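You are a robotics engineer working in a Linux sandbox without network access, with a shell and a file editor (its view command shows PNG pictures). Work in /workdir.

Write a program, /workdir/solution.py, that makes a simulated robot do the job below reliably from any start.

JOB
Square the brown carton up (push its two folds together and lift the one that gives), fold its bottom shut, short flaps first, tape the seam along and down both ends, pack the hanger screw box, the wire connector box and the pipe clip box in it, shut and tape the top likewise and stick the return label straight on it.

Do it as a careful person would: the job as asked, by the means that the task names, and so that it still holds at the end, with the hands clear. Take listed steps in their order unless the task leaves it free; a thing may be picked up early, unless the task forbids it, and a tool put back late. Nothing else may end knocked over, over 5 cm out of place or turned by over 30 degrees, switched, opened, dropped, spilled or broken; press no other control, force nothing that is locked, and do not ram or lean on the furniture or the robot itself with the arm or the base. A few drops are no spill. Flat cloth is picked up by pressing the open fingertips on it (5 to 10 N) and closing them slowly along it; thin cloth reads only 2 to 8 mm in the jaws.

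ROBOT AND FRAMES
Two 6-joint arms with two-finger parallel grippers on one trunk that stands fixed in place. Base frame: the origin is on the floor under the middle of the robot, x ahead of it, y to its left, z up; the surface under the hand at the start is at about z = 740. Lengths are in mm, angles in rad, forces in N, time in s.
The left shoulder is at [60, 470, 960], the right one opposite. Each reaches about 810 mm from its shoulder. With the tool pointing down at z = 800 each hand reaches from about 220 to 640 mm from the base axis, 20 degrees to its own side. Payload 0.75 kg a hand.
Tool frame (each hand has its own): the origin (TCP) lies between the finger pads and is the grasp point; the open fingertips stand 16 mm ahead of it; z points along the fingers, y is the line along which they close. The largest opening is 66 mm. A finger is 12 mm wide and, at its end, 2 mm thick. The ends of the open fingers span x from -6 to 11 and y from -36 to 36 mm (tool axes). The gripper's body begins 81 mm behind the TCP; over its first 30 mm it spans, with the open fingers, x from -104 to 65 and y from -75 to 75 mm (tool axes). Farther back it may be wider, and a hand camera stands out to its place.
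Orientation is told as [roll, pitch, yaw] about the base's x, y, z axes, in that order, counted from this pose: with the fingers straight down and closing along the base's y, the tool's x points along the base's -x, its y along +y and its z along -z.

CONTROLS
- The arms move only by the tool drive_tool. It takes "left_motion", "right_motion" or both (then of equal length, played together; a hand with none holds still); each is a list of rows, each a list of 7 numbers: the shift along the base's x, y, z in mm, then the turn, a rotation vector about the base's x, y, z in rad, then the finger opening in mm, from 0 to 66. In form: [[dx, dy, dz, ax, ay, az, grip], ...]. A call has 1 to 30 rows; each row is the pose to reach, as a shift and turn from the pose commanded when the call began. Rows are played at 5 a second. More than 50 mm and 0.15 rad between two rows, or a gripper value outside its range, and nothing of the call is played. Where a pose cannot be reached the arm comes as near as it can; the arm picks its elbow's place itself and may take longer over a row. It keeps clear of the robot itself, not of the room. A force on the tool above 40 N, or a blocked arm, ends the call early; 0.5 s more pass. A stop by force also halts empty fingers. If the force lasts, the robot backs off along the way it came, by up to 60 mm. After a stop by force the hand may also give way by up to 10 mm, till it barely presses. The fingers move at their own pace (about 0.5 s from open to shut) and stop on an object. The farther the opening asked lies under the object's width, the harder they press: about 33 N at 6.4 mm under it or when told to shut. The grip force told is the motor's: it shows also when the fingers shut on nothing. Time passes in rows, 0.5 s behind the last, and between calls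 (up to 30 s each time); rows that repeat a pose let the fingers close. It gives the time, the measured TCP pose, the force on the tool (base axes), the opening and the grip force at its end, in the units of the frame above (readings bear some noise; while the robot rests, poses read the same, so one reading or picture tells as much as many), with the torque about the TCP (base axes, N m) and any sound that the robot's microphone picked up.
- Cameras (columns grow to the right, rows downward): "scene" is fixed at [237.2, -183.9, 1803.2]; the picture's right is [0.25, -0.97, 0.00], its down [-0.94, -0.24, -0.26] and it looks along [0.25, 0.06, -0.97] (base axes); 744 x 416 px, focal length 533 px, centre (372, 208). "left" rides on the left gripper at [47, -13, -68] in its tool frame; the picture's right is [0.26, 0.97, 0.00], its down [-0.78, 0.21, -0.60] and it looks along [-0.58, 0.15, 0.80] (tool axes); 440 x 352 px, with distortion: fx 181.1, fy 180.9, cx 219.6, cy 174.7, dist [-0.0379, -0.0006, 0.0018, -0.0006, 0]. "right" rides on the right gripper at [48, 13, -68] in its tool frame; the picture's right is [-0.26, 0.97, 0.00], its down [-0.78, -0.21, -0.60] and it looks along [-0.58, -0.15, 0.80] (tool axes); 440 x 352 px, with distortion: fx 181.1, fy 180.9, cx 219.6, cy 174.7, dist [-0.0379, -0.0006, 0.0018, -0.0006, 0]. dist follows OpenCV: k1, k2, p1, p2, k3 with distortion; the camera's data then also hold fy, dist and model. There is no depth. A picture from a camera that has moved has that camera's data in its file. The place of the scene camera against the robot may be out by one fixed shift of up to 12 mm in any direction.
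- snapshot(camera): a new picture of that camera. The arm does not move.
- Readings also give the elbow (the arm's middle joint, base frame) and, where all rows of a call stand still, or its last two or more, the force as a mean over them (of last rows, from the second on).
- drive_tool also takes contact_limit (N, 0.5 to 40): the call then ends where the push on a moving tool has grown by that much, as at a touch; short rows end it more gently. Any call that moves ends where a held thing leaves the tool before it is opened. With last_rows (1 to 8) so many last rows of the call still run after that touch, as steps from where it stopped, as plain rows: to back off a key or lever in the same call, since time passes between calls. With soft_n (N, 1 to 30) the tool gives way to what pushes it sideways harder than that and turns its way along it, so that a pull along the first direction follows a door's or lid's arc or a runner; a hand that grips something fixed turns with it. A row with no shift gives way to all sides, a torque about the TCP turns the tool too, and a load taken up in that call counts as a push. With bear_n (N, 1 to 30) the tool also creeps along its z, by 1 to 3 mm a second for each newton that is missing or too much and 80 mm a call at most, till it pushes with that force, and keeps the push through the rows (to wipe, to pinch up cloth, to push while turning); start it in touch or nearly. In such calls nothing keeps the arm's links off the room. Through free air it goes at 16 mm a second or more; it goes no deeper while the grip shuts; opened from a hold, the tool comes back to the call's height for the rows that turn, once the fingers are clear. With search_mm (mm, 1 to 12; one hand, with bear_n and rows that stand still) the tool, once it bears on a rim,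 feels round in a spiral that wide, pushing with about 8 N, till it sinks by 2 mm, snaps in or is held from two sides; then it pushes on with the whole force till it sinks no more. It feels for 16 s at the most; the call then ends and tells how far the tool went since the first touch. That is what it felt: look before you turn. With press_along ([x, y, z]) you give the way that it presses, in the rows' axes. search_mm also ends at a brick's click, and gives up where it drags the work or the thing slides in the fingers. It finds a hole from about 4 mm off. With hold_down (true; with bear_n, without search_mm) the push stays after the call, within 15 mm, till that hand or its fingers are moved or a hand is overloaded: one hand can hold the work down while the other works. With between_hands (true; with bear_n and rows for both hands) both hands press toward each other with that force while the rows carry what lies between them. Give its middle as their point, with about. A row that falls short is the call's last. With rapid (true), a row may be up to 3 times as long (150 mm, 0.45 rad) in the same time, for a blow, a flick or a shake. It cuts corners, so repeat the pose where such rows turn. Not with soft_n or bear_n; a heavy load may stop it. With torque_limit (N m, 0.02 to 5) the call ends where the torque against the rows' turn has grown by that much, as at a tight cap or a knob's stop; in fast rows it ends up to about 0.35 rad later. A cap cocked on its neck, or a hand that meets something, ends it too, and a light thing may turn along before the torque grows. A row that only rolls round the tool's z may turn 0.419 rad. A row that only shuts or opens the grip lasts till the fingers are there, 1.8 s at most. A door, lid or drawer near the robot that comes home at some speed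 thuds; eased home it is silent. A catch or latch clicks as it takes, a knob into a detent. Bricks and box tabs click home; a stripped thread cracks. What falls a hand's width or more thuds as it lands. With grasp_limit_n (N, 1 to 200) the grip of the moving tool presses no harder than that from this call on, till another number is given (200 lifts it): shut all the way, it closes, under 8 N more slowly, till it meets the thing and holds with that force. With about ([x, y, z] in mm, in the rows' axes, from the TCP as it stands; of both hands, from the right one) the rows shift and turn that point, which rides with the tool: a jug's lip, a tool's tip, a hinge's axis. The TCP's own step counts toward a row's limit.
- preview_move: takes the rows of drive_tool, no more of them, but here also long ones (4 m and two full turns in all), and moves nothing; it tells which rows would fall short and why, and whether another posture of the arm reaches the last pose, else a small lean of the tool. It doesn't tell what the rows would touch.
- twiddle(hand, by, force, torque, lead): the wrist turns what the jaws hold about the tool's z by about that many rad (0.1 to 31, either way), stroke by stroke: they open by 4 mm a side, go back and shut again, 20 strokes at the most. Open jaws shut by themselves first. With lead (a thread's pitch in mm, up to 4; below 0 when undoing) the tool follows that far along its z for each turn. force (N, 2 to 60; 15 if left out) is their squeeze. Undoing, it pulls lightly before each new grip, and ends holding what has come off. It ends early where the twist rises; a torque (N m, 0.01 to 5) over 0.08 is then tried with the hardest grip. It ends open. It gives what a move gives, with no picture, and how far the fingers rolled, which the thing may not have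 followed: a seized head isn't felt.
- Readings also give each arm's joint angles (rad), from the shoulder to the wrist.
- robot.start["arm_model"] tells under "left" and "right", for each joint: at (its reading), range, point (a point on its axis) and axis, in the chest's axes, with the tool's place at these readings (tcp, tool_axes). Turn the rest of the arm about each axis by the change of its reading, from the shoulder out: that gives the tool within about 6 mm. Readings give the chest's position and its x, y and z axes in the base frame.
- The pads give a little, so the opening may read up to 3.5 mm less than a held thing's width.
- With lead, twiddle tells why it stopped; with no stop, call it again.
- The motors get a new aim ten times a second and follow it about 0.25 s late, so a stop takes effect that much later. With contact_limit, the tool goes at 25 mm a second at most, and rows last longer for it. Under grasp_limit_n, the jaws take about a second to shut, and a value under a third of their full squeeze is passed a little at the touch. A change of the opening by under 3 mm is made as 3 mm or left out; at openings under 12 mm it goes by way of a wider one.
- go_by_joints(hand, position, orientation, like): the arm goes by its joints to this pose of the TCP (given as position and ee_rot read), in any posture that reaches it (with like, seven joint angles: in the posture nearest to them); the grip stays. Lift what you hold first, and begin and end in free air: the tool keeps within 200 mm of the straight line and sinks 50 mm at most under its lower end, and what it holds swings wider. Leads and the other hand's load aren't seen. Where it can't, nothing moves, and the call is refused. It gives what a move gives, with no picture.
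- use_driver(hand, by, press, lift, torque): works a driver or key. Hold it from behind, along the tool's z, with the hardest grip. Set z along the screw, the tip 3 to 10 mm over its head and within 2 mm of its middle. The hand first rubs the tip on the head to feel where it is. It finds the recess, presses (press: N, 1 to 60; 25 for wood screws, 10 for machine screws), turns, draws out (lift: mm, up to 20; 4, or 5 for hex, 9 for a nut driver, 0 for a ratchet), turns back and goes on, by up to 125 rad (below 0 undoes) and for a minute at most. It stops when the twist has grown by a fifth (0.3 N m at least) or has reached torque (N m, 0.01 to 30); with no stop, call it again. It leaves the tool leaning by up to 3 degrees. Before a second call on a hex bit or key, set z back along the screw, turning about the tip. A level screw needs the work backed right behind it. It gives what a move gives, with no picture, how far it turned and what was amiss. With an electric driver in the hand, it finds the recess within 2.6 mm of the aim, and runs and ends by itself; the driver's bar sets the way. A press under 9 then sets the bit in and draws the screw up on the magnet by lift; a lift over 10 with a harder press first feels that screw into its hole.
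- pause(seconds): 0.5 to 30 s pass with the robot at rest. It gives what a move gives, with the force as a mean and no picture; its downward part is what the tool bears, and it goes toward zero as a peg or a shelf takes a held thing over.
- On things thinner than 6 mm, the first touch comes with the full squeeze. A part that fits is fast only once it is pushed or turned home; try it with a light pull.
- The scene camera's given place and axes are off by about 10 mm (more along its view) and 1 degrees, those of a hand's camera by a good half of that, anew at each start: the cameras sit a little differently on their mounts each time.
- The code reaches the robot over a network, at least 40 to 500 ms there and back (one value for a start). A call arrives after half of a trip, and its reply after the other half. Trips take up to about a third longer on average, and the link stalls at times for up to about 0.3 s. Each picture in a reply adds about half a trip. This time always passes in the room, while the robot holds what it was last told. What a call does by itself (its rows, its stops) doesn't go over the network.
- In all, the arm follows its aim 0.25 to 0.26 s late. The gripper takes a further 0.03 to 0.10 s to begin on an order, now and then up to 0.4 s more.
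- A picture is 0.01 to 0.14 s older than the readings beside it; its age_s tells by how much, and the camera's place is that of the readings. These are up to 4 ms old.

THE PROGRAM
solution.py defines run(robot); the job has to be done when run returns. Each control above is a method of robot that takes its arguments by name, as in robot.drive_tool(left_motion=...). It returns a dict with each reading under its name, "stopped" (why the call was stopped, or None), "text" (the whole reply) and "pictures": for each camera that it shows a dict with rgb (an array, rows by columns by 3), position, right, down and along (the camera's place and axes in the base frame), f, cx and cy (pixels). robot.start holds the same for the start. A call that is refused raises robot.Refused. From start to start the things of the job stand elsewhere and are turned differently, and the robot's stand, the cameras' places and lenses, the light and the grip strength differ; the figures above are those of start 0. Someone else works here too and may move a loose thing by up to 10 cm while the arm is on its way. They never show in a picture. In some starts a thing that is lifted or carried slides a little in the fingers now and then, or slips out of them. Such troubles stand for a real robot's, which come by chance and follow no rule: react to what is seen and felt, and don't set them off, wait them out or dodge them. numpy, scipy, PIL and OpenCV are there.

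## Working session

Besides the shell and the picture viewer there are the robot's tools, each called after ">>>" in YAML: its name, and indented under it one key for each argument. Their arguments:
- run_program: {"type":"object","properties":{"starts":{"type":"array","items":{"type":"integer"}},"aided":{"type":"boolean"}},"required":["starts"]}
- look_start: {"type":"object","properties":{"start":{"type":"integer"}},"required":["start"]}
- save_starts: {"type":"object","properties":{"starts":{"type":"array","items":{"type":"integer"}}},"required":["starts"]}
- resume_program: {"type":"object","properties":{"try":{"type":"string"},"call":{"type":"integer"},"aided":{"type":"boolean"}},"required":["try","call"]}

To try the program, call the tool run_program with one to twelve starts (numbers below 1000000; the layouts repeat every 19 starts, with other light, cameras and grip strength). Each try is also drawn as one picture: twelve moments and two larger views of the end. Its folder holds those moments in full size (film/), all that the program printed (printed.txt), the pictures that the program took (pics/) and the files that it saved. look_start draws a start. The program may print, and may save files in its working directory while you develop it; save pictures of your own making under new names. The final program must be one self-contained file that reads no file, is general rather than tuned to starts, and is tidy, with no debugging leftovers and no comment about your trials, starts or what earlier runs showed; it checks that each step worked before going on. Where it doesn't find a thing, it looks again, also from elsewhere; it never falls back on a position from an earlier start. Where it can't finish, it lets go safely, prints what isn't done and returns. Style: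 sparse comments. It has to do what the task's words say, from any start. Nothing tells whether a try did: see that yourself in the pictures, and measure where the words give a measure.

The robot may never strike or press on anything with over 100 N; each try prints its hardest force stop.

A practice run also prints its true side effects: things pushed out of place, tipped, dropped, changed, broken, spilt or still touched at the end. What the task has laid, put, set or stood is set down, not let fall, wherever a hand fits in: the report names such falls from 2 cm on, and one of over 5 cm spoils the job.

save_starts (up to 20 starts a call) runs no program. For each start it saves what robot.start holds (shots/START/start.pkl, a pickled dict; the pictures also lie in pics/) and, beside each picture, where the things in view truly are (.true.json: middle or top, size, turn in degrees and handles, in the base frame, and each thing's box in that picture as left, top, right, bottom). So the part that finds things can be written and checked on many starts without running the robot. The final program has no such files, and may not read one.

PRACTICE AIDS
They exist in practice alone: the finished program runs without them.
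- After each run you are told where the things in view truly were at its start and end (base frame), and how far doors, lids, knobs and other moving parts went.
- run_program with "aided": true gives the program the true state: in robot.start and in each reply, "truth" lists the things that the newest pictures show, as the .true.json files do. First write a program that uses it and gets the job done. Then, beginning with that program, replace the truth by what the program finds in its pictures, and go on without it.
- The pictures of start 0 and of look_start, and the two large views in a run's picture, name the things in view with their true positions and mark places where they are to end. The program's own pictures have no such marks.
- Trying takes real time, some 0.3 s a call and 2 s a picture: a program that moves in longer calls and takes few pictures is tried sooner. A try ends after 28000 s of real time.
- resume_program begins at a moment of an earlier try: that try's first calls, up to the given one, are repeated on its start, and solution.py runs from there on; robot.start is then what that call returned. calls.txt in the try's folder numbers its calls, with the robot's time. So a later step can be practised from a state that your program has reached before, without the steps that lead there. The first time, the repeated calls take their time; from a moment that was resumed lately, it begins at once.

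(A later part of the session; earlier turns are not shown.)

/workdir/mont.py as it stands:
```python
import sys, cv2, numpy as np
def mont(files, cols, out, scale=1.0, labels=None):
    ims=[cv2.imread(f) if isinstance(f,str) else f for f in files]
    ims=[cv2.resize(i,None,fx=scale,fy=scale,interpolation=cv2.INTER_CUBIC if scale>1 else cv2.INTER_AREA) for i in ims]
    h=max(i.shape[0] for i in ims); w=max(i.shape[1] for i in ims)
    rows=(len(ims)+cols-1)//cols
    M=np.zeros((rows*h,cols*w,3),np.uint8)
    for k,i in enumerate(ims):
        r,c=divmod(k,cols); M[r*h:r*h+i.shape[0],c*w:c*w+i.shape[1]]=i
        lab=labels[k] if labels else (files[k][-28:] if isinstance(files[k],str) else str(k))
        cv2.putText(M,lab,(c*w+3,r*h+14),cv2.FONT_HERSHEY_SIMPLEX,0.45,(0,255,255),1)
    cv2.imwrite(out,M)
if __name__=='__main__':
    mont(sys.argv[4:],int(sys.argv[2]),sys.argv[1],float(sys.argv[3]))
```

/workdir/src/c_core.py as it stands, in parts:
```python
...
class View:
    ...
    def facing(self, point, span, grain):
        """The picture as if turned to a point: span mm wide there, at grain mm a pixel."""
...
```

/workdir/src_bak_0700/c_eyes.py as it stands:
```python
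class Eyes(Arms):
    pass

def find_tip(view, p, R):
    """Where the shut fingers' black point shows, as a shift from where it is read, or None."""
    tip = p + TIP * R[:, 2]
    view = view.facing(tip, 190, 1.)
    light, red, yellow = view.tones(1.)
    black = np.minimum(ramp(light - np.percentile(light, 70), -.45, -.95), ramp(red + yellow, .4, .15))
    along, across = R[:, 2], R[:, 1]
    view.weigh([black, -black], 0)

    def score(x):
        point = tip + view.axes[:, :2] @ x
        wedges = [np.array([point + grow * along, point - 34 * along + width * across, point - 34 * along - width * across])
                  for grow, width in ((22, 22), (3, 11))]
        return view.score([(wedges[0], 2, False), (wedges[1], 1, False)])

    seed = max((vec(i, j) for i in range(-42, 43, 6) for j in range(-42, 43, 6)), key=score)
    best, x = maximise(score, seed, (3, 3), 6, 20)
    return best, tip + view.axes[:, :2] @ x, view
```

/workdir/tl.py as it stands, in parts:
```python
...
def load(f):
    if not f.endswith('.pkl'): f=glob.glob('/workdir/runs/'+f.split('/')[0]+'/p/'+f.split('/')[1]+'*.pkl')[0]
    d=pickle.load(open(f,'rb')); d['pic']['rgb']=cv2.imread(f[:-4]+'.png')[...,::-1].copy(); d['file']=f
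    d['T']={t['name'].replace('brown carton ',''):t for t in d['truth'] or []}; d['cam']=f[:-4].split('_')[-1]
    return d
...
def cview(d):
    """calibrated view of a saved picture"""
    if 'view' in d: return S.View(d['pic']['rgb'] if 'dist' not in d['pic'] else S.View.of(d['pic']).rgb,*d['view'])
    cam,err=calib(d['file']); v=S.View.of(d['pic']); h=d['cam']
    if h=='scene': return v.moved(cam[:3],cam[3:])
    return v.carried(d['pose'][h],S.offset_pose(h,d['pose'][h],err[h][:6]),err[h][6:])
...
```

```bash
cd /workdir; cat src/c_core.py
```

```text
# ---------------------------------------------------------------- pictures

NOTHING, LIT, DARK, CARDBOARD, HOLE, EDGES = 0, 1, 2, 3, 4, 9
WHITE, PALE, GREY, TEAL, PURPLE, ORANGE, RED, AMBER = range(1, 9)
LEAST_FIT, LEAST_BOX, SURE_BOX = 900, .24, .45
TINTS = dict(zip(BOXES, (TEAL, PURPLE, ORANGE)))


def blur(image, sigma):
    return cv2.GaussianBlur(image, (0, 0), sigma)


def ramp(x, low, high):
    """-1 at low, 1 at high."""
    return np.clip(2 * (x - low) / (high - low) - 1, -1, 1)


def disc(radius):
    return cv2.getStructuringElement(cv2.MORPH_ELLIPSE, (2 * radius + 1,) * 2)


def steps(tones):
    """The contrast across a line through each pixel, for eight directions."""
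    layers, (y, x), maps = np.dstack([tones[0], 1.5 * tones[1], tones[2]]), np.mgrid[-6:7, -6:7], []
    for a in np.arange(8) * 22.5:
        along, across = x * cos(a) + y * sin(a), y * cos(a) - x * sin(a)
        kernel = across * np.exp(-(along / 3) ** 2 / 2 - (across / .8) ** 2 / 2)
        maps.append(np.linalg.norm(cv2.filter2D(layers, -1, kernel / abs(kernel).sum() * 2), axis=2))
    return np.maximum(np.array(maps) - np.mean(maps, 0), 0)


def edge_maps(contrast, faint):
    return np.array([blur(step / (step + faint), .7) for step in contrast]) - .12


def maximise(score, start, spread, rounds=14, count=40):
    """Cross-entropy search; gives the best score and its parameters."""
    random, mean, root = np.random.default_rng(1), vec(*start), np.diag(vec(*spread))
    best = score(mean), mean
    weights = np.log(count // 4 + .5) - np.log(np.arange(1, count // 4 + 1))
    weights /= weights.sum()
    for _ in range(rounds):
        steps = random.standard_normal((count, len(mean))) @ root.T
        scores = np.array([score(mean + step) for step in steps])
        good = steps[np.argsort(-scores)[:len(weights)]]
        if scores.max() > best[0]:
            best = scores.max(), mean + good[0]
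        mean = mean + weights @ good
        root = np.linalg.cholesky(.5 * root @ root.T + .5 * (good.T * weights) @ good + 1e-9 * np.eye(len(mean)))
    return best


class View:
    """A picture with its pinhole camera; painted models are scored against its maps of evidence."""

    def __init__(self, rgb, eye, axes, focal, centre):
        self.rgb, self.eye, self.axes, self.focal, self.centre = rgb, eye, axes, focal, centre
        self.shape = rgb.shape[:2]

    @classmethod
    def of(cls, picture):
        rgb, focal = picture['rgb'], vec(picture['f'], picture.get('fy', picture['f']))
        centre = vec(picture['cx'], picture['cy'])
        if 'dist' in picture:
            lens = np.array([[focal[0], 0, centre[0]], [0, focal[1], centre[1]], [0, 0, 1]])
            rgb = cv2.undistort(np.ascontiguousarray(rgb), lens, vec(*picture['dist']))
        u, _, vt = np.linalg.svd(np.array([picture[key] for key in ('right', 'down', 'along')], float).T)
        return cls(rgb, vec(*picture['position']), u @ vt, focal, centre)

    def blank(self):
        return View(np.zeros_like(self.rgb), self.eye, self.axes, self.focal, self.centre)

    def moved(self, shift, swing=np.zeros(3)):
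        return View(self.rgb, self.eye + shift, rotation(swing) @ self.axes, self.focal, self.centre)

    def carried(self, old, new, slip):
        """A hand's camera, taken from one tool pose to another, with the error of its mount."""
        eye, axes = old[1].T @ (self.eye - old[0]) + slip[:3], rotation(slip[3:]) @ old[1].T @ self.axes
        return View(self.rgb, new[0] + new[1] @ eye, new[1] @ axes, self.focal, self.centre)

    def project(self, points):
        d = (points - self.eye) @ self.axes
        return d[..., :2] / np.maximum(d[..., 2:], 5) * self.focal + self.centre

    def rays(self, pixels):
        d = (pixels - self.centre) / self.focal
        return np.concatenate([d, np.ones_like(d[..., :1])], -1) @ self.axes.T

    def on_level(self, pixels, z):
        rays = self.rays(pixels)
        return self.eye + rays * ((z - self.eye[2]) / np.minimum(rays[..., 2], -.01))[..., None]

    def facing(self, point, span, grain):
        """The picture as if turned to a point: span mm wide there, at grain mm a pixel."""
        along, n = unit(point - self.eye), int(span / grain)
        right = unit(np.cross(self.axes[:, 1], along))
        view = View(np.zeros((n, n)), self.eye, np.stack([right, np.cross(along, right), along], 1),
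                    vec(1, 1) * norm(point - self.eye) / grain, vec(n, n) / 2)
        source = self.project(self.eye + 100 * view.rays(view.pixels())).astype(np.float32)
        view.rgb = cv2.remap(self.rgb, source, None, cv2.INTER_CUBIC)
        return view

    def from_above(self, point, span, grain):
        """The level through a point as if seen from straight above."""
        n = int(span / grain)
        view = View(np.zeros((n, n)), point + 1e5 * Z, np.diag([1., -1, -1]), vec(1, 1) * 1e5 / grain, vec(n, n) / 2)
        view.rgb = self.sample(self.rgb, view.on_level(view.pixels(), point[2]))
        return view

    def sample(self, image, points):
        return cv2.remap(image, self.project(points).astype(np.float32), None, cv2.INTER_LINEAR)

    def pixels(self):
        return np.indices(self.shape)[::-1].transpose(1, 2, 0).astype(float)

    def tones(self, sigma=.8):
        """Logarithms of brightness, of red over green and of green over blue."""
        r, g, b = np.log(blur(self.rgb.astype(np.float32), sigma) + 8).transpose(2, 0, 1)
        return np.array([(r + g + b) / 3, r - g, g - b])

    def weigh(self, regions, edges):
        self.maps = np.zeros((EDGES + 8, *self.shape), np.float32)
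        self.maps[1:1 + len(regions)], self.maps[EDGES:] = regions, edges
        self.index = np.arange(self.maps[0].size).reshape(self.shape)

    def paint(self, faces):
        """Faces are (corners, map, outlined), farthest first; two corners make a line, many a convex body."""
        canvas = np.zeros(self.shape, np.uint8)
        pixels, at = np.rint(16 * self.project(np.concatenate([face[0] for face in faces]))).astype(np.int32), 0
        for corners, code, outlined in faces:
            ring, at = pixels[at:at + len(corners)], at + len(corners)
            if len(ring) > 4:
                ring = cv2.convexHull(ring)[:, 0]
            if len(ring) > 2:
                cv2.fillConvexPoly(canvas, ring, int(code), 8, 4)
            if outlined:
                ring = ring.tolist()
                for a, b in zip(ring, ring[1:] + ring[:1]):
                    cv2.line(canvas, a, b, EDGES + round(math.atan2(b[1] - a[1], b[0] - a[0]) * 8 / math.pi) % 8, 1, 8, 4)
        return canvas

    def score(self, faces):
        canvas = self.paint(faces)
        x, y, w, h = cv2.boundingRect(canvas)
        part = np.s_[y:y + h, x:x + w]
        return float(self.maps.take(canvas[part] * np.int32(self.index.size) + self.index[part]).sum())

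    def share(self, faces):
        """The mean evidence over the painted pixels."""
        return self.score(faces) / max(np.count_nonzero(self.paint(faces)), 50)


def panel(view, origin, u, v):
    """A face of the carton, dark where it stands steeply."""
    n = np.array([u[1] * v[2] - u[2] * v[1], u[2] * v[0] - u[0] * v[2], u[0] * v[1] - u[1] * v[0]])
    up = n[2] / math.sqrt(n @ n) * (1 if n @ (view.eye - origin) > 0 else -1)
    return np.array([origin, origin + u, origin + u + v, origin + v]), LIT if up > .7 else DARK if up < .25 else CARDBOARD, True


def lying_faces(view, x, y, az, angle):
    k = Thing((x, y, TABLE + 3), az)
    angle = max(angle, 0)
    rise = (WIDTH + 3) * sin(angle) * Z - (WIDTH - 3) * cos(angle) * k.e
    left, right, across = k.at(LENGTH / 2 + 1, -137), k.at(-LENGTH / 2 - 1, -137), 274 * k.f
    walls = [(left, right - left), (right + 3 * Z, rise), (left + 3 * Z, rise), (left + 3 * Z + rise, right - left)]
    if angle > 45 and k.local(view.eye)[0] < -LENGTH / 2:
        walls[1:3] = walls[2], walls[1]
    faces = []
    for i, (origin, u) in enumerate(walls):
        corners, shade, _ = panel(view, origin, u, across)
        faces.append((corners, shade if i or angle < 15 else CARDBOARD, True))
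        if i > 1 and shade == LIT:
            faces += [(np.array([origin, origin + u]) + t * across, NOTHING, True) for t in (.32, .68)]
    return faces


def standing_faces(view, height, x, y, az, shear, *angles):
    """Walls, then flaps (left, right, front, back); shear turns the short walls."""
    k = Thing((x, y, height), az)
    e, f = (LENGTH / 2 + 2) * k.e, (WIDTH / 2 + 2) * heading(az - 90 + shear)
    walls, flaps = [], []
    for (middle, half, hinge), angle in zip(((e, f, 47), (-e, f, 47), (-f, e, 51), (f, e, 51)), angles):
        out = vec(half[1], -half[0], 0) / math.sqrt(half @ half)
        out *= 1 if out @ middle > 0 else -1
        origin = k.c + middle - half + hinge * Z
        walls.append(panel(view, origin, 2 * half, (TABLE - origin[2]) * Z))
        flaps.append(panel(view, origin + .02 * half, 1.96 * half, (FLAP + 1) * (cos(angle) * Z - sin(angle) * out)))
    floor = [(panel(view, level(k.c - e - f, TABLE + 8), 2 * e, 2 * f)[0], CARDBOARD, False)] * int(height == ON_BOTTOM)
    hole = [(panel(view, k.c + 47 * Z - e / 3 - f, e / 1.5, 2 * f)[0], HOLE, False)] * int(min(angles[:2]) > 60)
    order = np.argsort([min(angle, 90) + 8 * (i < 2) for i, angle in enumerate(angles)])[::-1]
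    return floor + walls + hole + [flaps[i] for i in order]


def bare_wood(tones):
    light, warm = tones[0], tones[1] + tones[2]
    return (warm > .6 * np.percentile(warm, 75)) & (light > np.percentile(light, 85) - .35)


def carton_view(view, empty, point, span=520):
    """Evidence for card: steep faces are dark, level ones smooth, and all hide the wood's grain; the grey robot says nothing."""
    view = view.facing(point, span, 2.)
    tones, old = view.tones(), empty.facing(point, span, 2.).tones()
    known = cv2.erode(np.float32(old[0] > 2.5), disc(4))
    light, warm, wood = tones[0], tones[1] + tones[2], bare_wood(tones)
    light, warm = light - np.median(light[wood]), warm / np.median(warm[wood])
    brown = ramp(warm, .3, .7) / 2 + .5
    ripple, grain = (np.clip(t - blur(t, 2), -.05, .05) for t in (tones[0], old[0]))
    rough = cv2.erode(cv2.blur(abs(ripple), (7, 7)), disc(5)) / np.median(abs(ripple[wood]))
    change = blur(np.linalg.norm(tones - old, axis=0), 1)
    same = known * np.maximum(np.clip(blur(ripple * grain, 2.5) / (blur(grain * grain, 2.5) + 6e-5), 0, 1),
                              ramp(change, .06, .025) / 2 + .5)
    lit = np.minimum(ramp(light, -1., -.5), .3 * ramp(rough, 1., .4) + .2 * known)
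    dark = np.minimum(.5 * ramp(light, -.2, -.55), ramp(warm, .7, 1.2) + .3)
    regions = [brown * evidence * (1 - same) - same for evidence in (lit, dark, np.maximum(np.maximum(lit, dark), 0) * .7 - .03)]
    regions.append(-brown * np.maximum(ramp(light, -.5, -.2), -.3))
    contrast = steps(tones)
    contrast = np.where(known > 0, np.minimum(contrast, steps(tones - old)), contrast)
    view.weigh(regions, 7 * edge_maps(contrast, .035) * cv2.dilate(brown, disc(1)) * (.5 + known / 2))
    return view


def paint_view(view):
    """Evidence for the paints of the small things; glare and the grey robot say nothing against a colour."""
    tones = view.tones()
    light, red, yellow = tones
    light, neutral = light - np.percentile(light, 85), ramp(abs(red) + abs(yellow), .28, .12)
    tints = [ramp(-red, -.02, .16), ramp(-yellow, -.04, .16), np.minimum(ramp(red, .18, .45), ramp(yellow, .1, .3)),
             np.minimum(ramp(red, .25, .5), ramp(yellow, .4, .2)), np.minimum(ramp(yellow, .4, .65), ramp(red, .1, .3))]
    white = np.minimum(neutral, ramp(light, -.5, -.15))
    shades = [np.maximum(white, -.3), .2 * np.maximum(white, 0), np.minimum(neutral, ramp(light, -.25, -.55))]
    view.weigh(shades + [tint * (1 - neutral) / 2 * (light > -2.1) for tint in tints], 4 * edge_maps(steps(tones), .08))
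    return view


def oblong(k, e0, e1, half, *heights):
    return np.array([(e, f, z) for z in heights for e, f in ((e0, -half), (e1, -half), (e1, half), (e0, half))]) @ k.axes + k.c


def box_faces(name, floor, x, y, az):
    (length, width, height), k = BOXES[name], Thing((x, y, floor), az)
    return [(oblong(k, -length / 2, length / 2, width / 2, height), TINTS[name], True),
            (oblong(k, 6 - length / 2, length / 2 - 6, width / 2 - 6, height), PALE, True)]


def label_faces(k):
    return [(oblong(k, -LABEL[0] / 2, LABEL[0] / 2, LABEL[1] / 2, 0), WHITE, True)]


def feeder_faces(x, y, az):
    k = Thing((x, y, LABEL_HEIGHT), az)
    return [(oblong(k, -30, 82, FEEDER[1] / 2, 0, -FEEDER[2]), GREY, False)] + label_faces(k)


def drum(along, across, radius, *sides):
    return np.array([(along + radius * cos(a), across + radius * sin(a), side) for side in sides for a in range(0, 360, 24)])


# The gun's frame lies in the middle of its handle: along it, toward the roll's side, along the roll's axle.
HANDLE = np.array(list(itertools.product((-62, 62), (-11, 11), (-15, 15))), float)
ROLL, HUB, ROLLER = drum(123, 23, 53, -25, 25), drum(123, 23, 37, 0), drum(230, -31, 13, -28, 28)
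ROLLER_AT = vec(230, -31, 0)


def gun_faces(view, origin, axes):
    eye = (view.eye - origin) @ axes
    roll = [(ROLL, AMBER, True)] + [(HUB + 26 * np.sign(eye[2]) * Z, RED, True)] * int(abs(eye[2]) > 40)
    parts = sorted([[(HANDLE, RED, True)], roll, [(ROLLER, GREY, False)]], key=lambda part: -norm(part[0][0].mean(0) - eye))
    return [(origin + corners @ axes.T, code, outlined) for part in parts for corners, code, outlined in part]


def lying_gun(x, y, az):
    return vec(x, y, TABLE + 29), turn(Z, az)


# ---------------------------------------------------------------- calibration

def ground(z=TABLE, grain=2.):
    x, y = np.meshgrid(np.arange(150, 760, grain), np.arange(-880, 540, grain))
    return np.dstack([x, y, np.full_like(x, z)])


def wood_grain(view, points):
    """The pattern of the table as seen from above, and where it shows well."""
    light, red, yellow = view.tones(1.)
    wood = np.float32((red > 0) & (red + yellow > .15) & (red + yellow < 1.1) & (light > np.percentile(light, 90) - 1.3))
    d, top = points - view.eye, view.sample(light, points)
    return (np.clip(blur(top, .8) - blur(top, 3), -.06, .06),
            view.sample(wood, points) * (np.linalg.norm(d, axis=2) < -2.1 * d[..., 2]) * (d @ view.axes[:, 2] > 0))


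def match_grain(scene, view, points, reach, half=12):
    """Pixels of the two pictures that show the same patches of the table, with their heights."""
    whole, (part, clear) = wood_grain(scene, points)[0], wood_grain(view, points)
    pairs, m = [], half + reach
    spots = np.argwhere(cv2.blur(clear, (2 * half + 1,) * 2)[m:-m:7, m:-m:7] > .93) * 7 + m
    for i, j in spots[::1 + len(spots) // 160]:
        fit = cv2.matchTemplate(whole[i - m:i + m + 1, j - m:j + m + 1], part[i - half:i + half + 1, j - half:j + half + 1],
                                cv2.TM_CCOEFF_NORMED)
        _, best, _, (x, y) = cv2.minMaxLoc(fit)
        if best > .6 and 0 < min(x, y) and max(x, y) < 2 * reach:
            pairs.append([*scene.project(points[i + y - reach, j + x - reach]), *view.project(points[i, j]), points[i, j, 2]])
    return np.reshape(pairs, (-1, 5))


FINGER_CORNERS = np.array([[6, 34.3, TIP], [6, -34.3, TIP]])


def finger_corners(views, pose):
    """The open fingers' corners in a hand's pictures: black in all of them."""
    view, (p, R) = views[0], pose
    grey = blur(np.max([v.rgb.mean(2) for v in views], 0), 1)
    blobs, corners = cv2.connectedComponents(np.uint8(grey < .38 * np.percentile(grey, 75)))[1], []
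    for corner in FINGER_CORNERS:
        at, *ends = view.project(p + (corner + [[0, 0, 0], [-11, 0, 0], [3, .35 * corner[1], -20]]) @ R.T)
        near = blobs * (np.linalg.norm(view.pixels() - at, axis=2) < 50)
        if not near.any():
            raise Failed('a finger does not show in its camera')
        finger = view.pixels()[near == np.bincount(near[near > 0]).argmax()]
        corners.append(finger[np.argmin(finger @ sum(unit(end - at) for end in ends))])
    return np.array(corners)


def calibrate(scene, shots, points):
    """Errors of the scene camera, the joints and the hand cameras that make all pictures of the table agree."""
    spread = np.r_[12, 12, 15, [.017] * 3, np.tile([.015, .012, .012, .05, .04, .06, 5, 5, 5, .01, .01, .01], 2)]
    corners = {h: finger_corners([view for view, _ in shots[h]], shots[h][0][1]) for h in HANDS}

    def split(z):
        camera, *hands = np.split(z * spread, [6, 18])
        return camera, dict(zip(HANDS, hands))

    def views(z):
        camera, errors = split(z)
        return scene.moved(camera[:3], camera[3:]), [view.carried(pose, offset_pose(h, pose, errors[h][:6]), errors[h][6:])
                                                     for h in HANDS for view, pose in shots[h]]

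    def misfit(z):
        above, below = views(z)
        return np.concatenate([(view.on_level(m[:, 2:4], m[:, 4]) - above.on_level(m[:, :2], m[:, 4]))[:, :2]
                               for view, m in zip(below, matches)])

    def residuals(z, scale):
        errors, miss = split(z)[1], misfit(z)
        size = np.linalg.norm(miss, axis=1, keepdims=True) / scale + 1e-9
        tips = [shots[h][0][0].carried(shots[h][0][1], (0 * Z, np.eye(3)), errors[h][6:]).project(FINGER_CORNERS) - corners[h]
                for h in HANDS]
        return np.r_[(miss * np.sqrt(np.log1p(size ** 2)) / size).ravel() / 6, np.ravel(tips) / 1.5, z]

    z = np.zeros(len(spread))
    for reach, scale in (30, 12), (12, 4), (5, 2.5):
        above, below = views(z)
        matches = [match_grain(above, view, points, reach) for view in below]
        z = least_squares(residuals, z, args=(scale,), max_nfev=12, ftol=1e-4).x
    good = np.linalg.norm(misfit(z), axis=1) < 4
    log('calibrated', good.sum(), len(good), [len(m) for m in matches], z)
    if good.sum() < max(150, .5 * len(good)):
        raise Failed('the cameras do not agree')
    return split(z)


# ---------------------------------------------------------------- finding things

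def find_flat(scene, empty):
    view = carton_view(scene, empty, vec(450, -330, TABLE), 1000)

    def score(x):
        return view.score(lying_faces(view, *x, 1))

    places = itertools.product(range(320, 640, 30), range(-480, -60, 30), range(60, 130, 10))
    best, x = max((maximise(score, seed, (12, 12, 4), 10, 24) for seed in sorted(places, key=score)[-4:]), key=lambda fit: fit[0])
    return fit_lying(scene, empty, vec(*x, 2), False)


def surprise(x, expected, spread):
    """A bounded price for straying from what is expected, so that clear evidence still wins."""
    return 220 * np.sum(1 - 1 / (1 + ((x - expected) / spread) ** 2))


def fit_lying(scene, empty, guess, wide):
    view = carton_view(scene, empty, vec(guess[0], guess[1] - 60, TABLE + 60), 720)

    def score(x):
        return view.score(lying_faces(view, *x)) - 5 * surprise(x[3], guess[3], 8)

    seeds = [(guess, (6, 6, 2, 3))]
    if wide:
        places = [guess + (dx, dy, da, angle - guess[3]) for dx in (-100, -50, 0, 50, 100) for dy in range(-120, 121, 40)
                  for da in (-15, 0, 15) for angle in (1, 25, 50, 70, 90)]
        seeds += [(seed, (20, 20, 6, 8)) for seed in sorted(places, key=score)[-3:]]
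    best, x = max((maximise(score, *seed, 12, 28) for seed in seeds), key=lambda fit: fit[0])
    return maximise(score, np.r_[x[:3], max(x[3], 0)], (2, 2, .7, 2), 6, 20)


def fit_standing(scene, empty, height, guess, free):
    """Place, turn, shear and flap angles; only the free flaps may be far from their guess."""
    view = carton_view(scene, empty, vec(guess[0], guess[1], height), 560)
    free = [4 + FLAPS.index(flap) for flap in free]
    stiff = np.array([0, 0, 0, 40 if height == ON_BOTTOM else 6] + [1.5 * (i not in free) for i in range(4, 8)])

    def score(x):
        return (view.score(standing_faces(view, height, *x)) - stiff @ (x - guess) ** 2 - surprise(x[free], guess[free], 15)
                - surprise(x[:3], guess[:3], (25, 25, 8)))

    def flaps(x):
        for i in free[::-1]:
            x = max((np.r_[x[:i], angle, x[i + 1:]] for angle in range(-42, 115, 6)), key=score)
        return x

    places = [guess + np.r_[shift, np.zeros(5)] for shift in itertools.product(*[range(-100, 101, 25)] * 2, (-20, -10, 0, 10, 20))]
    fits = []
    for seed in [guess, flaps(guess)] + sorted(places, key=score)[-2:]:
        x = maximise(score, seed, (12, 12, 4, 1, 2, 2, 2, 2), 7, 24)[1]
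        fits.append(maximise(score, flaps(x), (3, 3, 1.5, 1, 4, 4, 4, 4), 7, 24))
    return maximise(score, flaps(max(fits, key=lambda fit: fit[0])[1]), (2, 2, 1, 1, 3, 3, 3, 3), 8, 28)


def search(view, faces, centre, span, angles, fits, flat=False):
    """The place and turn (x, y, az) at which a model best fits, with its mean evidence; it is swept over a level first."""
    plan = paint_view(view.from_above(centre, span, 1.5 if flat else 3.))
    points, seeds = plan.on_level(plan.pixels(), centre[2]), []
    allowed, middle = fits(points), np.rint(plan.centre).astype(int)
    for az in angles:
        canvas = plan.paint(faces(plan, *centre[:2], az))
        x, y, w, h = cv2.boundingRect(canvas)
        fit = sum(cv2.filter2D(plan.maps[code], -1, np.float32(canvas[y:y + h, x:x + w] == code), anchor=tuple(middle - (x, y)),
                               borderType=cv2.BORDER_CONSTANT) for code in range(1, EDGES) if code in canvas)
        seeds.append((*points.reshape(-1, 3)[np.where(allowed, fit, -1e6).argmax(), :2], az))
    view = plan if flat else paint_view(view)

    def score(x):
        return view.score(faces(view, *x))

    x = max((maximise(score, seed, (4, 4, 4), 8, 20) for seed in sorted(seeds, key=score)[-4:]), key=lambda fit: fit[0])[1]
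    log('   share', '%.2f' % view.share(faces(view, *x)), x)
    return view.share(faces(view, *x)), x


def find_box(view, name, centre, span, fits):
    floor, size = centre[2], BOXES[name]
    share, x = search(view, lambda view, *x: box_faces(name, floor, *x), centre + size[2] * Z, span, range(0, 180, 6), fits, True)
    return share, Thing((x[0], x[1], floor), x[2], size)


def find_label(view, fits):
    share, x = search(view, lambda view, *x: feeder_faces(*x), vec(520, 0, LABEL_HEIGHT), 760, range(-90, 91, 10), fits)
    return Thing((x[0], x[1], LABEL_HEIGHT), x[2]) if share > .35 else None


def find_stuck_label(view, k):
    """The label on the carton's top, in the carton's frame."""
    top = k.c[2] + TOP_FACE
    share, x = search(view, lambda view, x, y, az: label_faces(Thing((x, y, top), az)), level(k.c, top), 400, range(0, 180, 6),
                      lambda p: np.all(abs(k.local(p)[..., :2]) < (LENGTH / 2, WIDTH / 2), -1), True)
    return Thing(k.local(vec(x[0], x[1], top)), wrap(x[2] - k.az, 180)) if share > .45 else None


def fit_held_label(view, tip, az):
    """How the drooping label lies in the fingers: along, across and turned."""
    view = paint_view(view.facing(tip + 40 * heading(az), 300, 1.5))

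    def faces(along, across, skew):
        k = Thing(Thing(tip, az).at(along, across), az + skew)
        return [(np.array([k.at(s * cos(DROOP), f * LABEL[1] / 2, -s * sin(DROOP)) for s, f in ((0, -1), (97, -1), (97, 1), (0, 1))]),
                 WHITE, True)]

    x = max((maximise(lambda x: view.score(faces(*x)), (0, 0, skew), (6, 6, 6), 10, 24) for skew in (-20, 0, 20)),
            key=lambda fit: fit[0])[1]
    log('   label share', '%.2f' % view.share(faces(*x)), x)
    return x if view.share(faces(*x)) > .3 else None


def find_gun(view):
    share, x = search(view, lambda view, *x: gun_faces(view, *lying_gun(*x)), vec(420, -620, TABLE + 50), 900, range(-60, 61, 6),
                      lambda p: p[..., 1] < -300)
    return Thing(Thing((x[0], x[1], TABLE), x[2]).at(93, -17), x[2], GUN) if share > .4 else None


def taped(views, k, side):
    """Whether tape runs from the seam's middle down one end: there the card's colour changes in one picture at least."""
    top = [(e, TOP_FACE) for e in range(0, 116, 10)]
    track = top + [(LENGTH / 2 + CARD, TOP_FACE - down) for down in range(14, 45, 10)]
    points = np.array([[k.at(side * e, f, z) for f in (-42, -35, -15, -8, 8, 15, 35, 42)] for e, z in track])
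    change = np.zeros(len(track))
    for view in views:
        tones = view.sample(view.tones().transpose(1, 2, 0).copy(), points)
        left, on, right = np.median(tones[:, :2], 1), np.median(tones[:, 2:6], 1), np.median(tones[:, 6:], 1)
        shows = (tones[..., 0].min(1) > 3.3) & ((np.arange(len(track)) < len(top)) | (side * k.local(view.eye)[0] > 200))
        seen = np.min([np.linalg.norm((on - beside) * (.5, 1, 1), axis=1) for beside in (left, right)], 0)
        log('   tape', side, np.rint(100 * seen * shows).astype(int))
        change = np.maximum(change, shows * seen)
    bare = change < .09
    return not np.any(bare[1:] & bare[:-1])


def find_edges(scene):
    """The table's near edge (x) and left edge (y)."""
    points, (light, red, yellow) = ground(), scene.tones(1.)
    wood = scene.sample(np.float32((red + yellow > .16) & (light > np.percentile(light, 85) - .6)), points)
    x, y = points[0, :, 0], points[:, 0, 1]
    edge = x[np.argmax(wood[(y > -150) & (y < 200)].mean(0) > .4)]
    bare = (wood[:, (x > edge + 15) & (x < edge + 280)].mean(1) < .35) & (y > 150)
    return edge, y[np.argmax(bare)] if bare.any() else y[-1]


def hanging_gun(hand, pose, lean, along, across, aside):
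    """The gun's frame in a hand: it swings between the fingertips by lean, and its handle's middle lies off them."""
    p, R = pose
    u, v = sin(lean) * R[:, 0] + cos(lean) * R[:, 2], -SIDE[hand] * R[:, 1]
    axes = np.stack([u, v, np.cross(u, v)], 1)
    return p + TIP * R[:, 2] + axes @ vec(along, across, aside), axes


def fit_hanging(views, hand, pose, guess):
    middle = hanging_gun(hand, pose, *guess)
    views = [paint_view(view.facing(middle[0] + 100 * middle[1][:, 0], 480, 1.8)) for view in views]

    def score(x):
        frame = hanging_gun(hand, pose, *x)
        return sum(view.score(gun_faces(view, *frame)) for view in views) - 12 * np.sum(((x - guess) / (8, 5, 5, 4)) ** 2)

    x = max((maximise(score, guess + (d, 0, 0, 0), (5, 5, 5, 3), 10, 24) for d in (-14, 0, 14)), key=lambda fit: fit[0])[1]
    share = max(view.share(gun_faces(view, *hanging_gun(hand, pose, *x))) for view in views)
    log('   held share', '%.2f' % share, x)
    return x if share > .1 else None
```

```bash
cd /workdir; cat src/c_eyes.py; cat tl.py; cat tfit.py; ls runs/103_start0/p | tail -22
```

```text
# ---------------------------------------------------------------- looking

# Fingertip places of both hands, then azimuth, tilt and roll, for the pictures that calibrate the cameras.
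LOOKS = (((340, 60, 1030), (340, -640, 1025), 0, 12, 0), ((450, 250, 870), (450, -400, 870), 20, 10, 0),
         ((400, 110, 900), (400, -200, 900), 90, 0, 0), ((400, 90, 880), (400, -190, 880), 90, 45, 0),
         ((330, 0, 1000), (330, -200, 1000), 90, 60, 180))


class Eyes(Arms):
    """Finds the things and keeps track of them."""

    def __init__(self, robot):
        super().__init__(robot)
        self.camera = None
        self.boxes, self.flaps, self.wall_angle = {}, dict.fromkeys(FLAPS, 0), 2

    def view(self, camera):
        view = View.of(self.call('snapshot', camera=camera)['pictures'][camera])
        if self.camera is None:
            return view
        if camera == 'scene':
            return view.moved(self.camera[:3], self.camera[3:])
        return view.carried(self.reading(camera), self.pose(camera), self.errors[camera][6:])

    def calibrate(self):
        self.jaws.update(left=66, right=66)
        self.home()
        scene, shots = self.view('scene'), {h: [(self.view(h), self.reading(h))] for h in HANDS}
        for *tips, az, tilt, roll in LOOKS:
            self.travel({h: tip_at(vec(*tip), aim(-SIDE[h] * az, tilt, SIDE[h] * roll)) for h, tip in zip(HANDS, tips)})
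            for h in HANDS:
                shots[h].append((self.view(h), self.reading(h)))
        self.home()
        x, y, az, _ = find_flat(scene, scene.blank())[1]
        points, flat = ground(), Thing(Thing((x, y, TABLE), az).at(-83), az, (408, 274, 9))
        points[..., 2] += 9 * (flat.distance(points) == 0)
        self.camera, self.errors = calibrate(scene, shots, points)
        self.cmd = {h: self.as_true(h, self.cmd[h]) for h in HANDS}

    def survey(self):
        if self.camera is None:
            self.calibrate()
        scene = self.view('scene')
        self.edges = find_edges(scene)
        self.fit, (x, y, az, _) = find_flat(scene, scene.blank())
        if self.fit < LEAST_FIT:
            raise Failed('the carton is not to be seen')
        self.carton, self.empty = Thing((x, y, TABLE + CARD), az), scene.blank()
        self.remember(scene, lying_faces(scene, x, y, az, 2), True)
        self.see_label()
        self.see_boxes(*BOXES)
        self.see_gun()
        self.home()

    def remember(self, scene, faces, first=False):
        """Keep a picture of the table without the carton; later, only lit wood is added to it."""
        old, new = self.empty.tones(1.), scene.tones(1.)
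        better = bare_wood(new) & (~bare_wood(old) | (new[0] > old[0] + .06))
        take = (cv2.dilate(scene.paint(faces), disc(5)) == 0) & (better | first)
        self.empty.rgb[take] = scene.rgb[take]

    def on_table(self, p):
        return (p[..., 0] > self.edges[0] - 15) & (p[..., 0] < FAR_LIMIT + 30) & (p[..., 1] < self.edges[1] + 20)

    def overviews(self, hand, *places):
        """The scene camera's picture, then those of a hand from above each place."""
        yield self.view('scene')
        self.jaws[hand] = 66
        for y in places:
            self.travel({hand: (vec(350, y, 1060), aim(0, 14))})
            yield self.view(hand)

    def see_label(self, hand='left'):
        for view in self.overviews(hand, 100 * SIDE[hand], -60 * SIDE[hand]):
            self.label = find_label(view, self.on_table)
            if self.label:
                self.feeder = Thing(level(self.label.at(14), TABLE), self.label.az, FEEDER)
                return self.label
        raise Failed('the label is not to be seen')

    def box_in(self, view, name, centre, span, others=()):
        return find_box(view, name, centre, span,
                        lambda p: self.on_table(p) & np.all([t.distance(p) > 12 for t in (self.feeder, *others)], 0))

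    def see_boxes(self, *names):
        """Look over the whole table; a box whose colour is washed out by glare is looked at from elsewhere."""
        found = dict.fromkeys(names, (0, None))
        for view in self.overviews('left', 80, 300, -100):
            for name in sorted(names, key=TINTS.get):
                others = [box for other, (share, box) in found.items() if other != name and share > SURE_BOX]
                if found[name][0] <= SURE_BOX:
                    found[name] = max(found[name], self.box_in(view, name, vec(450, 80, TABLE), 860, others), key=lambda fit: fit[0])
            if all(share > SURE_BOX for share, _ in found.values()):
                break
        self.home('left')
        for name, (share, box) in found.items():
            if share < LEAST_BOX:
                raise Failed(f'the {name} is not to be seen')
            self.boxes[name] = box

    def see_box(self, hand, name):
        share, box = self.box_in(self.view(hand), name, self.boxes[name].c, 400)
        if share < LEAST_BOX:
            self.shift(hand, 100 * Z)
            self.home(hand)
            self.see_boxes(name)
        else:
            self.boxes[name] = box
        return share >= LEAST_BOX

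    def see_gun(self):
        self.jaws['right'] = 66
        for y in -640, -500, -780:
            self.travel({'right': (vec(340, y, 1040), aim(0, 12))})
            gun = find_gun(self.view('right'))
            if gun:
                self.gun = gun
                return gun
        raise Failed('the tape gun is not to be seen')

    def see_held_gun(self, hand, *cameras):
        held = fit_hanging([self.view(camera) for camera in cameras], hand, self.pose(hand), self.held)
        if held is not None:
            self.held = held
        origin, axes = hanging_gun(hand, (0 * Z, np.eye(3)), *self.held)
        self.nose = origin + axes @ ROLLER_AT

    def see_lying(self, wide=True):
        scene, k = self.view('scene'), self.carton
        fit, x = fit_lying(scene, self.empty, vec(*k.c[:2], k.az, self.wall_angle), wide)
        if fit < (LEAST_FIT if wide else .45 * self.fit):
            raise Failed('the carton is not where it lay')
        self.carton, self.wall_angle = Thing((x[0], x[1], TABLE + CARD), x[2]), max(x[3], 0)
        if wide:
            self.fit = fit
            self.remember(scene, lying_faces(scene, *x))
        return self.carton

    def see_standing(self, *free):
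        scene, k = self.view('scene'), self.carton
        fit, x = fit_standing(scene, self.empty, k.c[2], vec(*k.c[:2], k.az, 0, *self.flaps.values()), free)
        if fit < LEAST_FIT:
            raise Failed('the carton is not where it stood')
        self.carton = Thing((x[0], x[1], k.c[2]), x[2])
        self.flaps.update({flap: angle for flap, angle in zip(FLAPS, x[4:]) if flap in free})
        self.remember(scene, standing_faces(scene, k.c[2], *x))
        return self.carton

    def bare_halves(self):
        """The hands whose half of the seam, or whose end, lacks tape."""
        k, views = self.see_standing(), [self.view('scene')]
        self.jaws.update(left=66, right=66)
        self.travel({h: (k.at(SIDE[h] * 215, 0, 105), aim(k.az + 90 + 90 * SIDE[h], 38)) for h in HANDS})
        views += [self.view(h) for h in HANDS]
        self.home()
        return [h for h in HANDS if not taped(views, k, SIDE[h])]
"""Test data loader."""
import cv2,numpy as np,pickle,glob,os,json
from mont import mont
np.set_printoptions(precision=1,suppress=True,linewidth=200)
def load(f):
    if not f.endswith('.pkl'): f=glob.glob('/workdir/runs/'+f.split('/')[0]+'/p/'+f.split('/')[1]+'*.pkl')[0]
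    d=pickle.load(open(f,'rb')); d['pic']['rgb']=cv2.imread(f[:-4]+'.png')[...,::-1].copy(); d['file']=f
    d['T']={t['name'].replace('brown carton ',''):t for t in d['truth'] or []}; d['cam']=f[:-4].split('_')[-1]
    return d
def proj(pic,p):
    d=(np.asarray(p,float)-pic['position'])@np.array([pic['right'],pic['down'],pic['along']]).T
    return d[...,:2]/d[...,2:]*pic['f']+(pic['cx'],pic['cy'])
def crop(im,c,r,s):
    cx,cy=int(c[0]),int(c[1]); i=cv2.copyMakeBorder(im,400,400,400,400,0)
    return cv2.resize(i[cy+400-r:cy+400+r,cx+400-r:cx+400+r],None,fx=s,fy=s,interpolation=cv2.INTER_CUBIC)

if os.path.exists('/workdir/v/a.png'): os.remove('/workdir/v/a.png')
import dev,time
S=dev.load()
def true_standing(d,guess):
    T=d['T']; cs=[]
    for n,t in T.items():
        if n.endswith('flap') and 'axis' in t and abs(t['axis'][2])<.2:
            pv=np.array(t['pivot'],float); a=S.azimuth(t['axis']); long=n.split()[0] in('front','back')
            if long:
                az=S.wrap(a-90,180)+90; f=S.heading(az-90); cs.append((pv-np.sign((pv-guess.c)@f)*87*f,az))
    if not cs: return None,{}
    k=S.Thing(np.mean([c for c,_ in cs],0),np.mean([a for _,a in cs])); ang={}
    up='bottom' if guess.c[2]>850 else 'top'
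    for n in ('left','right','front','back'):
        m=f'{n} {up} flap'
        if m in T:
            q=k.local(np.array(T[m]['pivot'])); ang[('left' if q[0]>0 else 'right') if n in('left','right') else ('back' if q[1]>0 else 'front')]=T[m]['now']
    return k,ang
def overlay(v,faces,s=1):
    im=v.rgb[...,::-1].copy(); c=v.paint(faces); im[c>=S.EDGES]=(0,0,255); return im
def grey(a,lo=-1,hi=1): return cv2.applyColorMap(np.clip((a-lo)/(hi-lo)*255,0,255).astype(np.uint8),cv2.COLORMAP_TURBO)
def calib(run):
    r=int(run.split('start')[1].split('/')[0]); return pickle.load(open(f'/workdir/v/c_{r}.pkl','rb')) if os.path.exists(f'/workdir/v/c_{r}.pkl') else (np.zeros(6),{h:np.zeros(12) for h in S.HANDS})
def cview(d):
    """calibrated view of a saved picture"""
    if 'view' in d: return S.View(d['pic']['rgb'] if 'dist' not in d['pic'] else S.View.of(d['pic']).rgb,*d['view'])
    cam,err=calib(d['file']); v=S.View.of(d['pic']); h=d['cam']
    if h=='scene': return v.moved(cam[:3],cam[3:])
    return v.carried(d['pose'][h],S.offset_pose(h,d['pose'][h],err[h][:6]),err[h][6:])
def top(v,k,z,w,h,g=.5):
    e,f=np.meshgrid(np.arange(-w/2,w/2,g),np.arange(-h/2,h/2,g))
    return v.sample(v.rgb,S.level(k.c,z)+e[...,None]*k.e+f[...,None]*k.f)
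from tl import *
import sys
WRONG=int(os.environ.get('WRONG',0))
def scene(d,cam): return S.View.of(d['pic']).moved(cam[:3],cam[3:])
def remember(empty,v,faces):
    hidden=cv2.dilate(v.paint(faces),S.disc(6))>0
    take=~hidden&(S.blur(v.rgb.mean(2),1)>1.06*S.blur(empty.rgb.mean(2),1))
    empty.rgb[take]=v.rgb[take]
def run_one(run,show):
    cam,_=calib(run); out=[];lab=[]; empty=None; xl=None; xs=None; last=dict.fromkeys(('left','right','front','back'),0)
    for f in sorted(glob.glob(f'runs/{run}/p/*scene.pkl')):
        d=load(f); who=d['who'][-2]; v=scene(d,cam); t0=time.time()
        if empty is None:
            empty=scene(d,cam); empty.rgb=empty.rgb*0
            sc,xl=S.find_flat(v,empty); faces=S.lying_faces(v,*xl); kind='flat'
        elif who in('square','expect_lying','stand_up'):
            w=[d['T'][n]['now'] for n in ('left wall','right wall') if n in d['T']]; xl[3]=92 if not w or w[0]>40 else 2
            sc,xl=S.fit_lying(v,empty,xl,who!='expect_lying'); faces=S.lying_faces(v,*xl); kind='lying'
        elif who in('carry','line_up','shut','tape','tape3','turn_over','stick_label'):
            if xs is None: xs=S.vec(400,-60,90,0,0,0,0,0); height=875.
            if who=='carry' and d['step']=='turn_over' and height>850: height=793.; xs=S.vec(400,-20,90,0,0,0,0,0)
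            k,ang=true_standing(d,S.Thing((xs[0],xs[1],height),xs[2]))
            if who in('carry',) and k is not None: xs[:2]=k.c[:2]+(15,-15)
            for i,n in enumerate(('left','right','front','back')):
                if n in ang: last[n]=ang[n]
                elif who in('tape','tape3','turn_over','stick_label'): last[n]=90
                elif who=='carry' and d['step'] in('turn_over','stand_up'): last[n]=0
                xs[4+i]=(-20 if last[n]<-12 else 0 if last[n]<35 else 54 if last[n]<70 else 92)
            free=() if who not in('shut','line_up') else S.FLAPS[2:] if max(last['front'],last['back'])>35 else S.FLAPS[:2] if height>850 else S.FLAPS[:1]
            if xs[6:].max()>35: xs[4:6]=92
            xs[3]=0
            if WRONG and free: i=4+S.FLAPS.index(free[0]); xs[i]=92 if xs[i]<70 else 0
            sc,xs=S.fit_standing(v,empty,height,xs,free); faces=S.standing_faces(v,height,*xs); kind='stand'
        else: continue
        two=kind=='stand' and all(abs(d['pose'][h][0][1]-xs[1])<170 and d['pose'][h][0][2]>height+40 for h in S.HANDS)
        dt=time.time()-t0; T=d['T']
        if kind!='stand':
            t=T.get('inside'); w=[T[n]['now'] if n!='back wall' else 180-T[n]['now'] for n in ('left wall','right wall','back wall') if n in T][:1]
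            e=(xl[:2]-(S.vec(*t['top'])+45*S.heading(t['yaw']+90))[:2]).round() if t else '?'; txt=f"{e} az {S.wrap(xl[2]-t['yaw']-180) if t else 0:.0f} ang {xl[3]:.0f} {w}"; c=S.vec(xl[0],xl[1]-40,800)
            bad=t and (S.norm(e)>(14 if run[-2:] not in('10','t3') else 28) or (w and abs(w[0]-max(xl[3],0))>8))
        else:
            k,ang=true_standing(d,S.Thing((xs[0],xs[1],height),xs[2])); c=S.vec(xs[0],xs[1],height)
            A=dict(zip(('left','right','front','back'),xs[4:]))
            txt=(f"{(xs[:2]-k.c[:2]).round()} az {xs[2]-k.az:.0f}" if k else '?')+f" sh {xs[3]:.0f} "+' '.join(f"{A[n]:.0f}/{ang.get(n,np.nan):.0f}" for n in A)
            bad=k and (S.norm(xs[:2]-k.c[:2])>(12 if run[-2:] not in('10','t3') else 28) or abs(xs[2]-k.az)>3 or any(abs(A[n]-ang[n])>14 for n in ang if n in('front','back') or min(last['front'],last['back'])<70))
        bad=bad and not two
        if bad or show>1: print(run[-9:],f[-14:-10],who[:7],'%.0f'%sc,txt,'%.1fs'%dt,'BAD'*bool(bad))
        if bad and show==0:
            z=S.carton_view(v,empty,c,560); F=S.lying_faces(z,*xl) if kind!='stand' else S.standing_faces(z,height,*xs)
            out+=[z.rgb[...,::-1],overlay(z,F),empty.facing(c,560,2.).rgb[...,::-1],grey(z.maps[1]),grey(z.maps[2]),grey(z.maps[S.EDGES:].max(0),0,6)]; lab+=[f[-14:-10],'','empty','lit','dark','edge']; bad=0
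        remember(empty,v,faces)
        if bad or show>2:
            z=v.facing(c,480,1.7); out.append(overlay(z,S.lying_faces(z,*xl) if kind!='stand' else S.standing_faces(z,height,*xs))); lab.append(run[-7:]+' '+f[-14:-10])
    return out,lab
if __name__=='__main__':
    from multiprocessing import Pool
    with Pool(2) as p: R=p.starmap(run_one,[(r,int(sys.argv[1])) for r in sys.argv[2:]])
    O=[o for a,b in R for o in a][:24]; L=[o for a,b in R for o in b][:24]
    if O: mont(O,6,'v/a.png',1,L)
0035_left.pkl
0035_left.png
0047_left.pkl
0047_left.png
0061_left.pkl
0061_left.png
0075_scene.pkl
0075_scene.png
0077_scene.pkl
0077_scene.png
0085_scene.pkl
0085_scene.png
0091_scene.pkl
0091_scene.png
0097_scene.pkl
0097_scene.png
0103_scene.pkl
0103_scene.png
0109_scene.pkl
0109_scene.png
0115_scene.pkl
0115_scene.png
```

```bash
cd /workdir; grep -A14 '^== 1' runs/103_start0/log.txt | cut -c1-170; cat mont.py; cat > t2.py <<'E'
from tl import *
import sys
out=[];lab=[]
for a in sys.argv[1:]:
    d=load(a); v=cview(d); out.append(v.rgb[...,::-1]); lab.append(a)
mont(out,2,'v/a.png',1,lab)
E
python3 t2.py 103_start0/0077 103_start0/0085
```

```text
== 1 square the carton up @call 74 pics 23 clock 157 real 174 cpu 19
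  lying (519,-289,744) 90 ang 3 [2.0] err (6,-6,-0) fit 7796
#76 R(496,-376,789) lag(-0,-1,-8) F(1,0,3) g66
  lying (519,-287,744) 90 ang 4 [2.0] err (6,-4,-0) fit 7796
#78 R(497,-377,770) lag(-2,2,12) F(-5,-0,14) g66 bear5
#79 R(497,-377,770) lag(-3,2,-0) F(-3,0,9) g66 bear5
#80 R(365,-274,770) lag(-1,2,-1) F(-6,-6,12) g66 bear7
#81 R(366,-271,771) lag(-3,8,-0) F(-5,-7,9) g66 bear5
#82 R(360,-267,880) lag(4,-3,11) F(1,1,-6) g66
#83 R(289,-460,1082) lag(1,-6,9) F(-0,1,-5) g66
  lying (340,-285,744) 65 ang 100 [2.0] err (75,-54,-90) fit 5289
base {'left': 300, 'right': 120}
#86 L(423,-98,924) lag(-7,-7,-45) F(-11,10,4) g60 R(276,-449,940) lag(6,15,-60) F(1,-2,2) g60 {'left hand out of reach, approached as far as the arm can': 'row 19 (row 19
Trouble: an arm was stopped on its way.
#87 L(435,-78,988) lag(-2,3,21) F(6,-6,-5) g60 R(265,-467,1005) lag(-2,-3,6) F(0,1,-6) g60
import sys, cv2, numpy as np
def mont(files, cols, out, scale=1.0, labels=None):
    ims=[cv2.imread(f) if isinstance(f,str) else f for f in files]
    ims=[cv2.resize(i,None,fx=scale,fy=scale,interpolation=cv2.INTER_CUBIC if scale>1 else cv2.INTER_AREA) for i in ims]
    h=max(i.shape[0] for i in ims); w=max(i.shape[1] for i in ims)
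    rows=(len(ims)+cols-1)//cols
    M=np.zeros((rows*h,cols*w,3),np.uint8)
    for k,i in enumerate(ims):
        r,c=divmod(k,cols); M[r*h:r*h+i.shape[0],c*w:c*w+i.shape[1]]=i
        lab=labels[k] if labels else (files[k][-28:] if isinstance(files[k],str) else str(k))
        cv2.putText(M,lab,(c*w+3,r*h+14),cv2.FONT_HERSHEY_SIMPLEX,0.45,(0,255,255),1)
    cv2.imwrite(out,M)
if __name__=='__main__':
    mont(sys.argv[4:],int(sys.argv[2]),sys.argv[1],float(sys.argv[3]))
```

View /workdir/v/a.png

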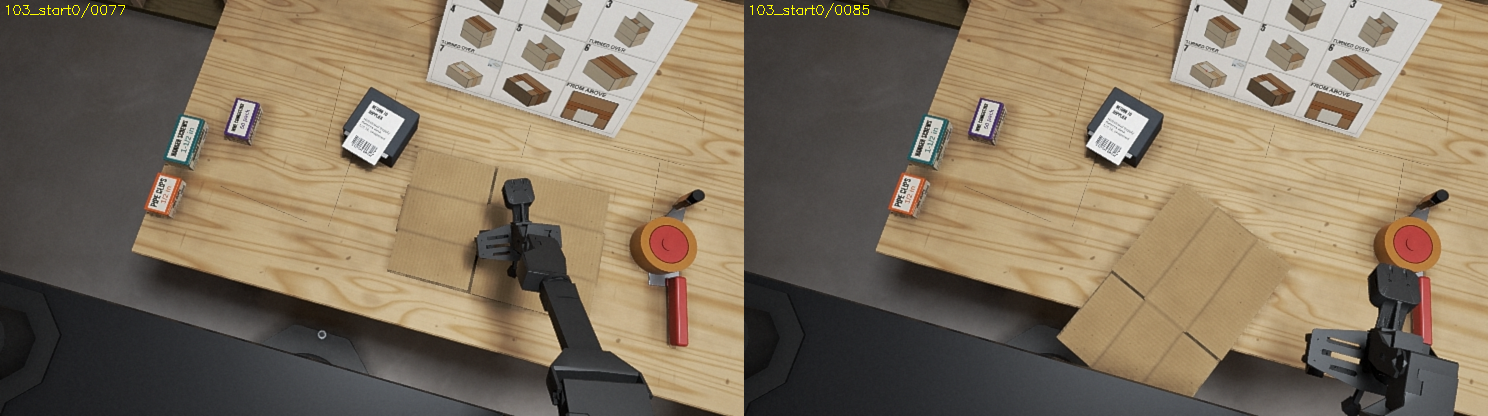

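```bash
cd /workdir; ls runs/103_start2/p/*scene.pkl | tail -12 | xargs -n1 basename | tr '\n' ' '; ls runs/103_start13/p/*scene.pkl | tail -12 | xargs -n1 basename | tr '\n' ' '; cat > t3.py <<'E'
from tl import *
import sys
out=[];lab=[]
for a in sys.argv[1:]:
    d=load(a); v=cview(d); c,az=d['carton']; z=v.facing(c,480,1.3); out.append(z.rgb[...,::-1]); lab.append(a)
mont(out,4,'v/a.png',1,lab)
E
python3 t3.py $(ls runs/103_start2/p/*scene.pkl | tail -3 | head -2) $(ls runs/103_start13/p/*scene.pkl | tail -3 | head -2)
```

```text
0147_scene.pkl 0171_scene.pkl 0176_scene.pkl 0195_scene.pkl 0200_scene.pkl 0219_scene.pkl 0224_scene.pkl 0244_scene.pkl 0249_scene.pkl 0268_scene.pkl 0273_scene.pkl 0292_scene.pkl 0160_scene.pkl 0185_scene.pkl 0190_scene.pkl 0210_scene.pkl 0215_scene.pkl 0233_scene.pkl 0238_scene.pkl 0258_scene.pkl 0263_scene.pkl 0282_scene.pkl 0287_scene.pkl 0306_scene.pkl 
```

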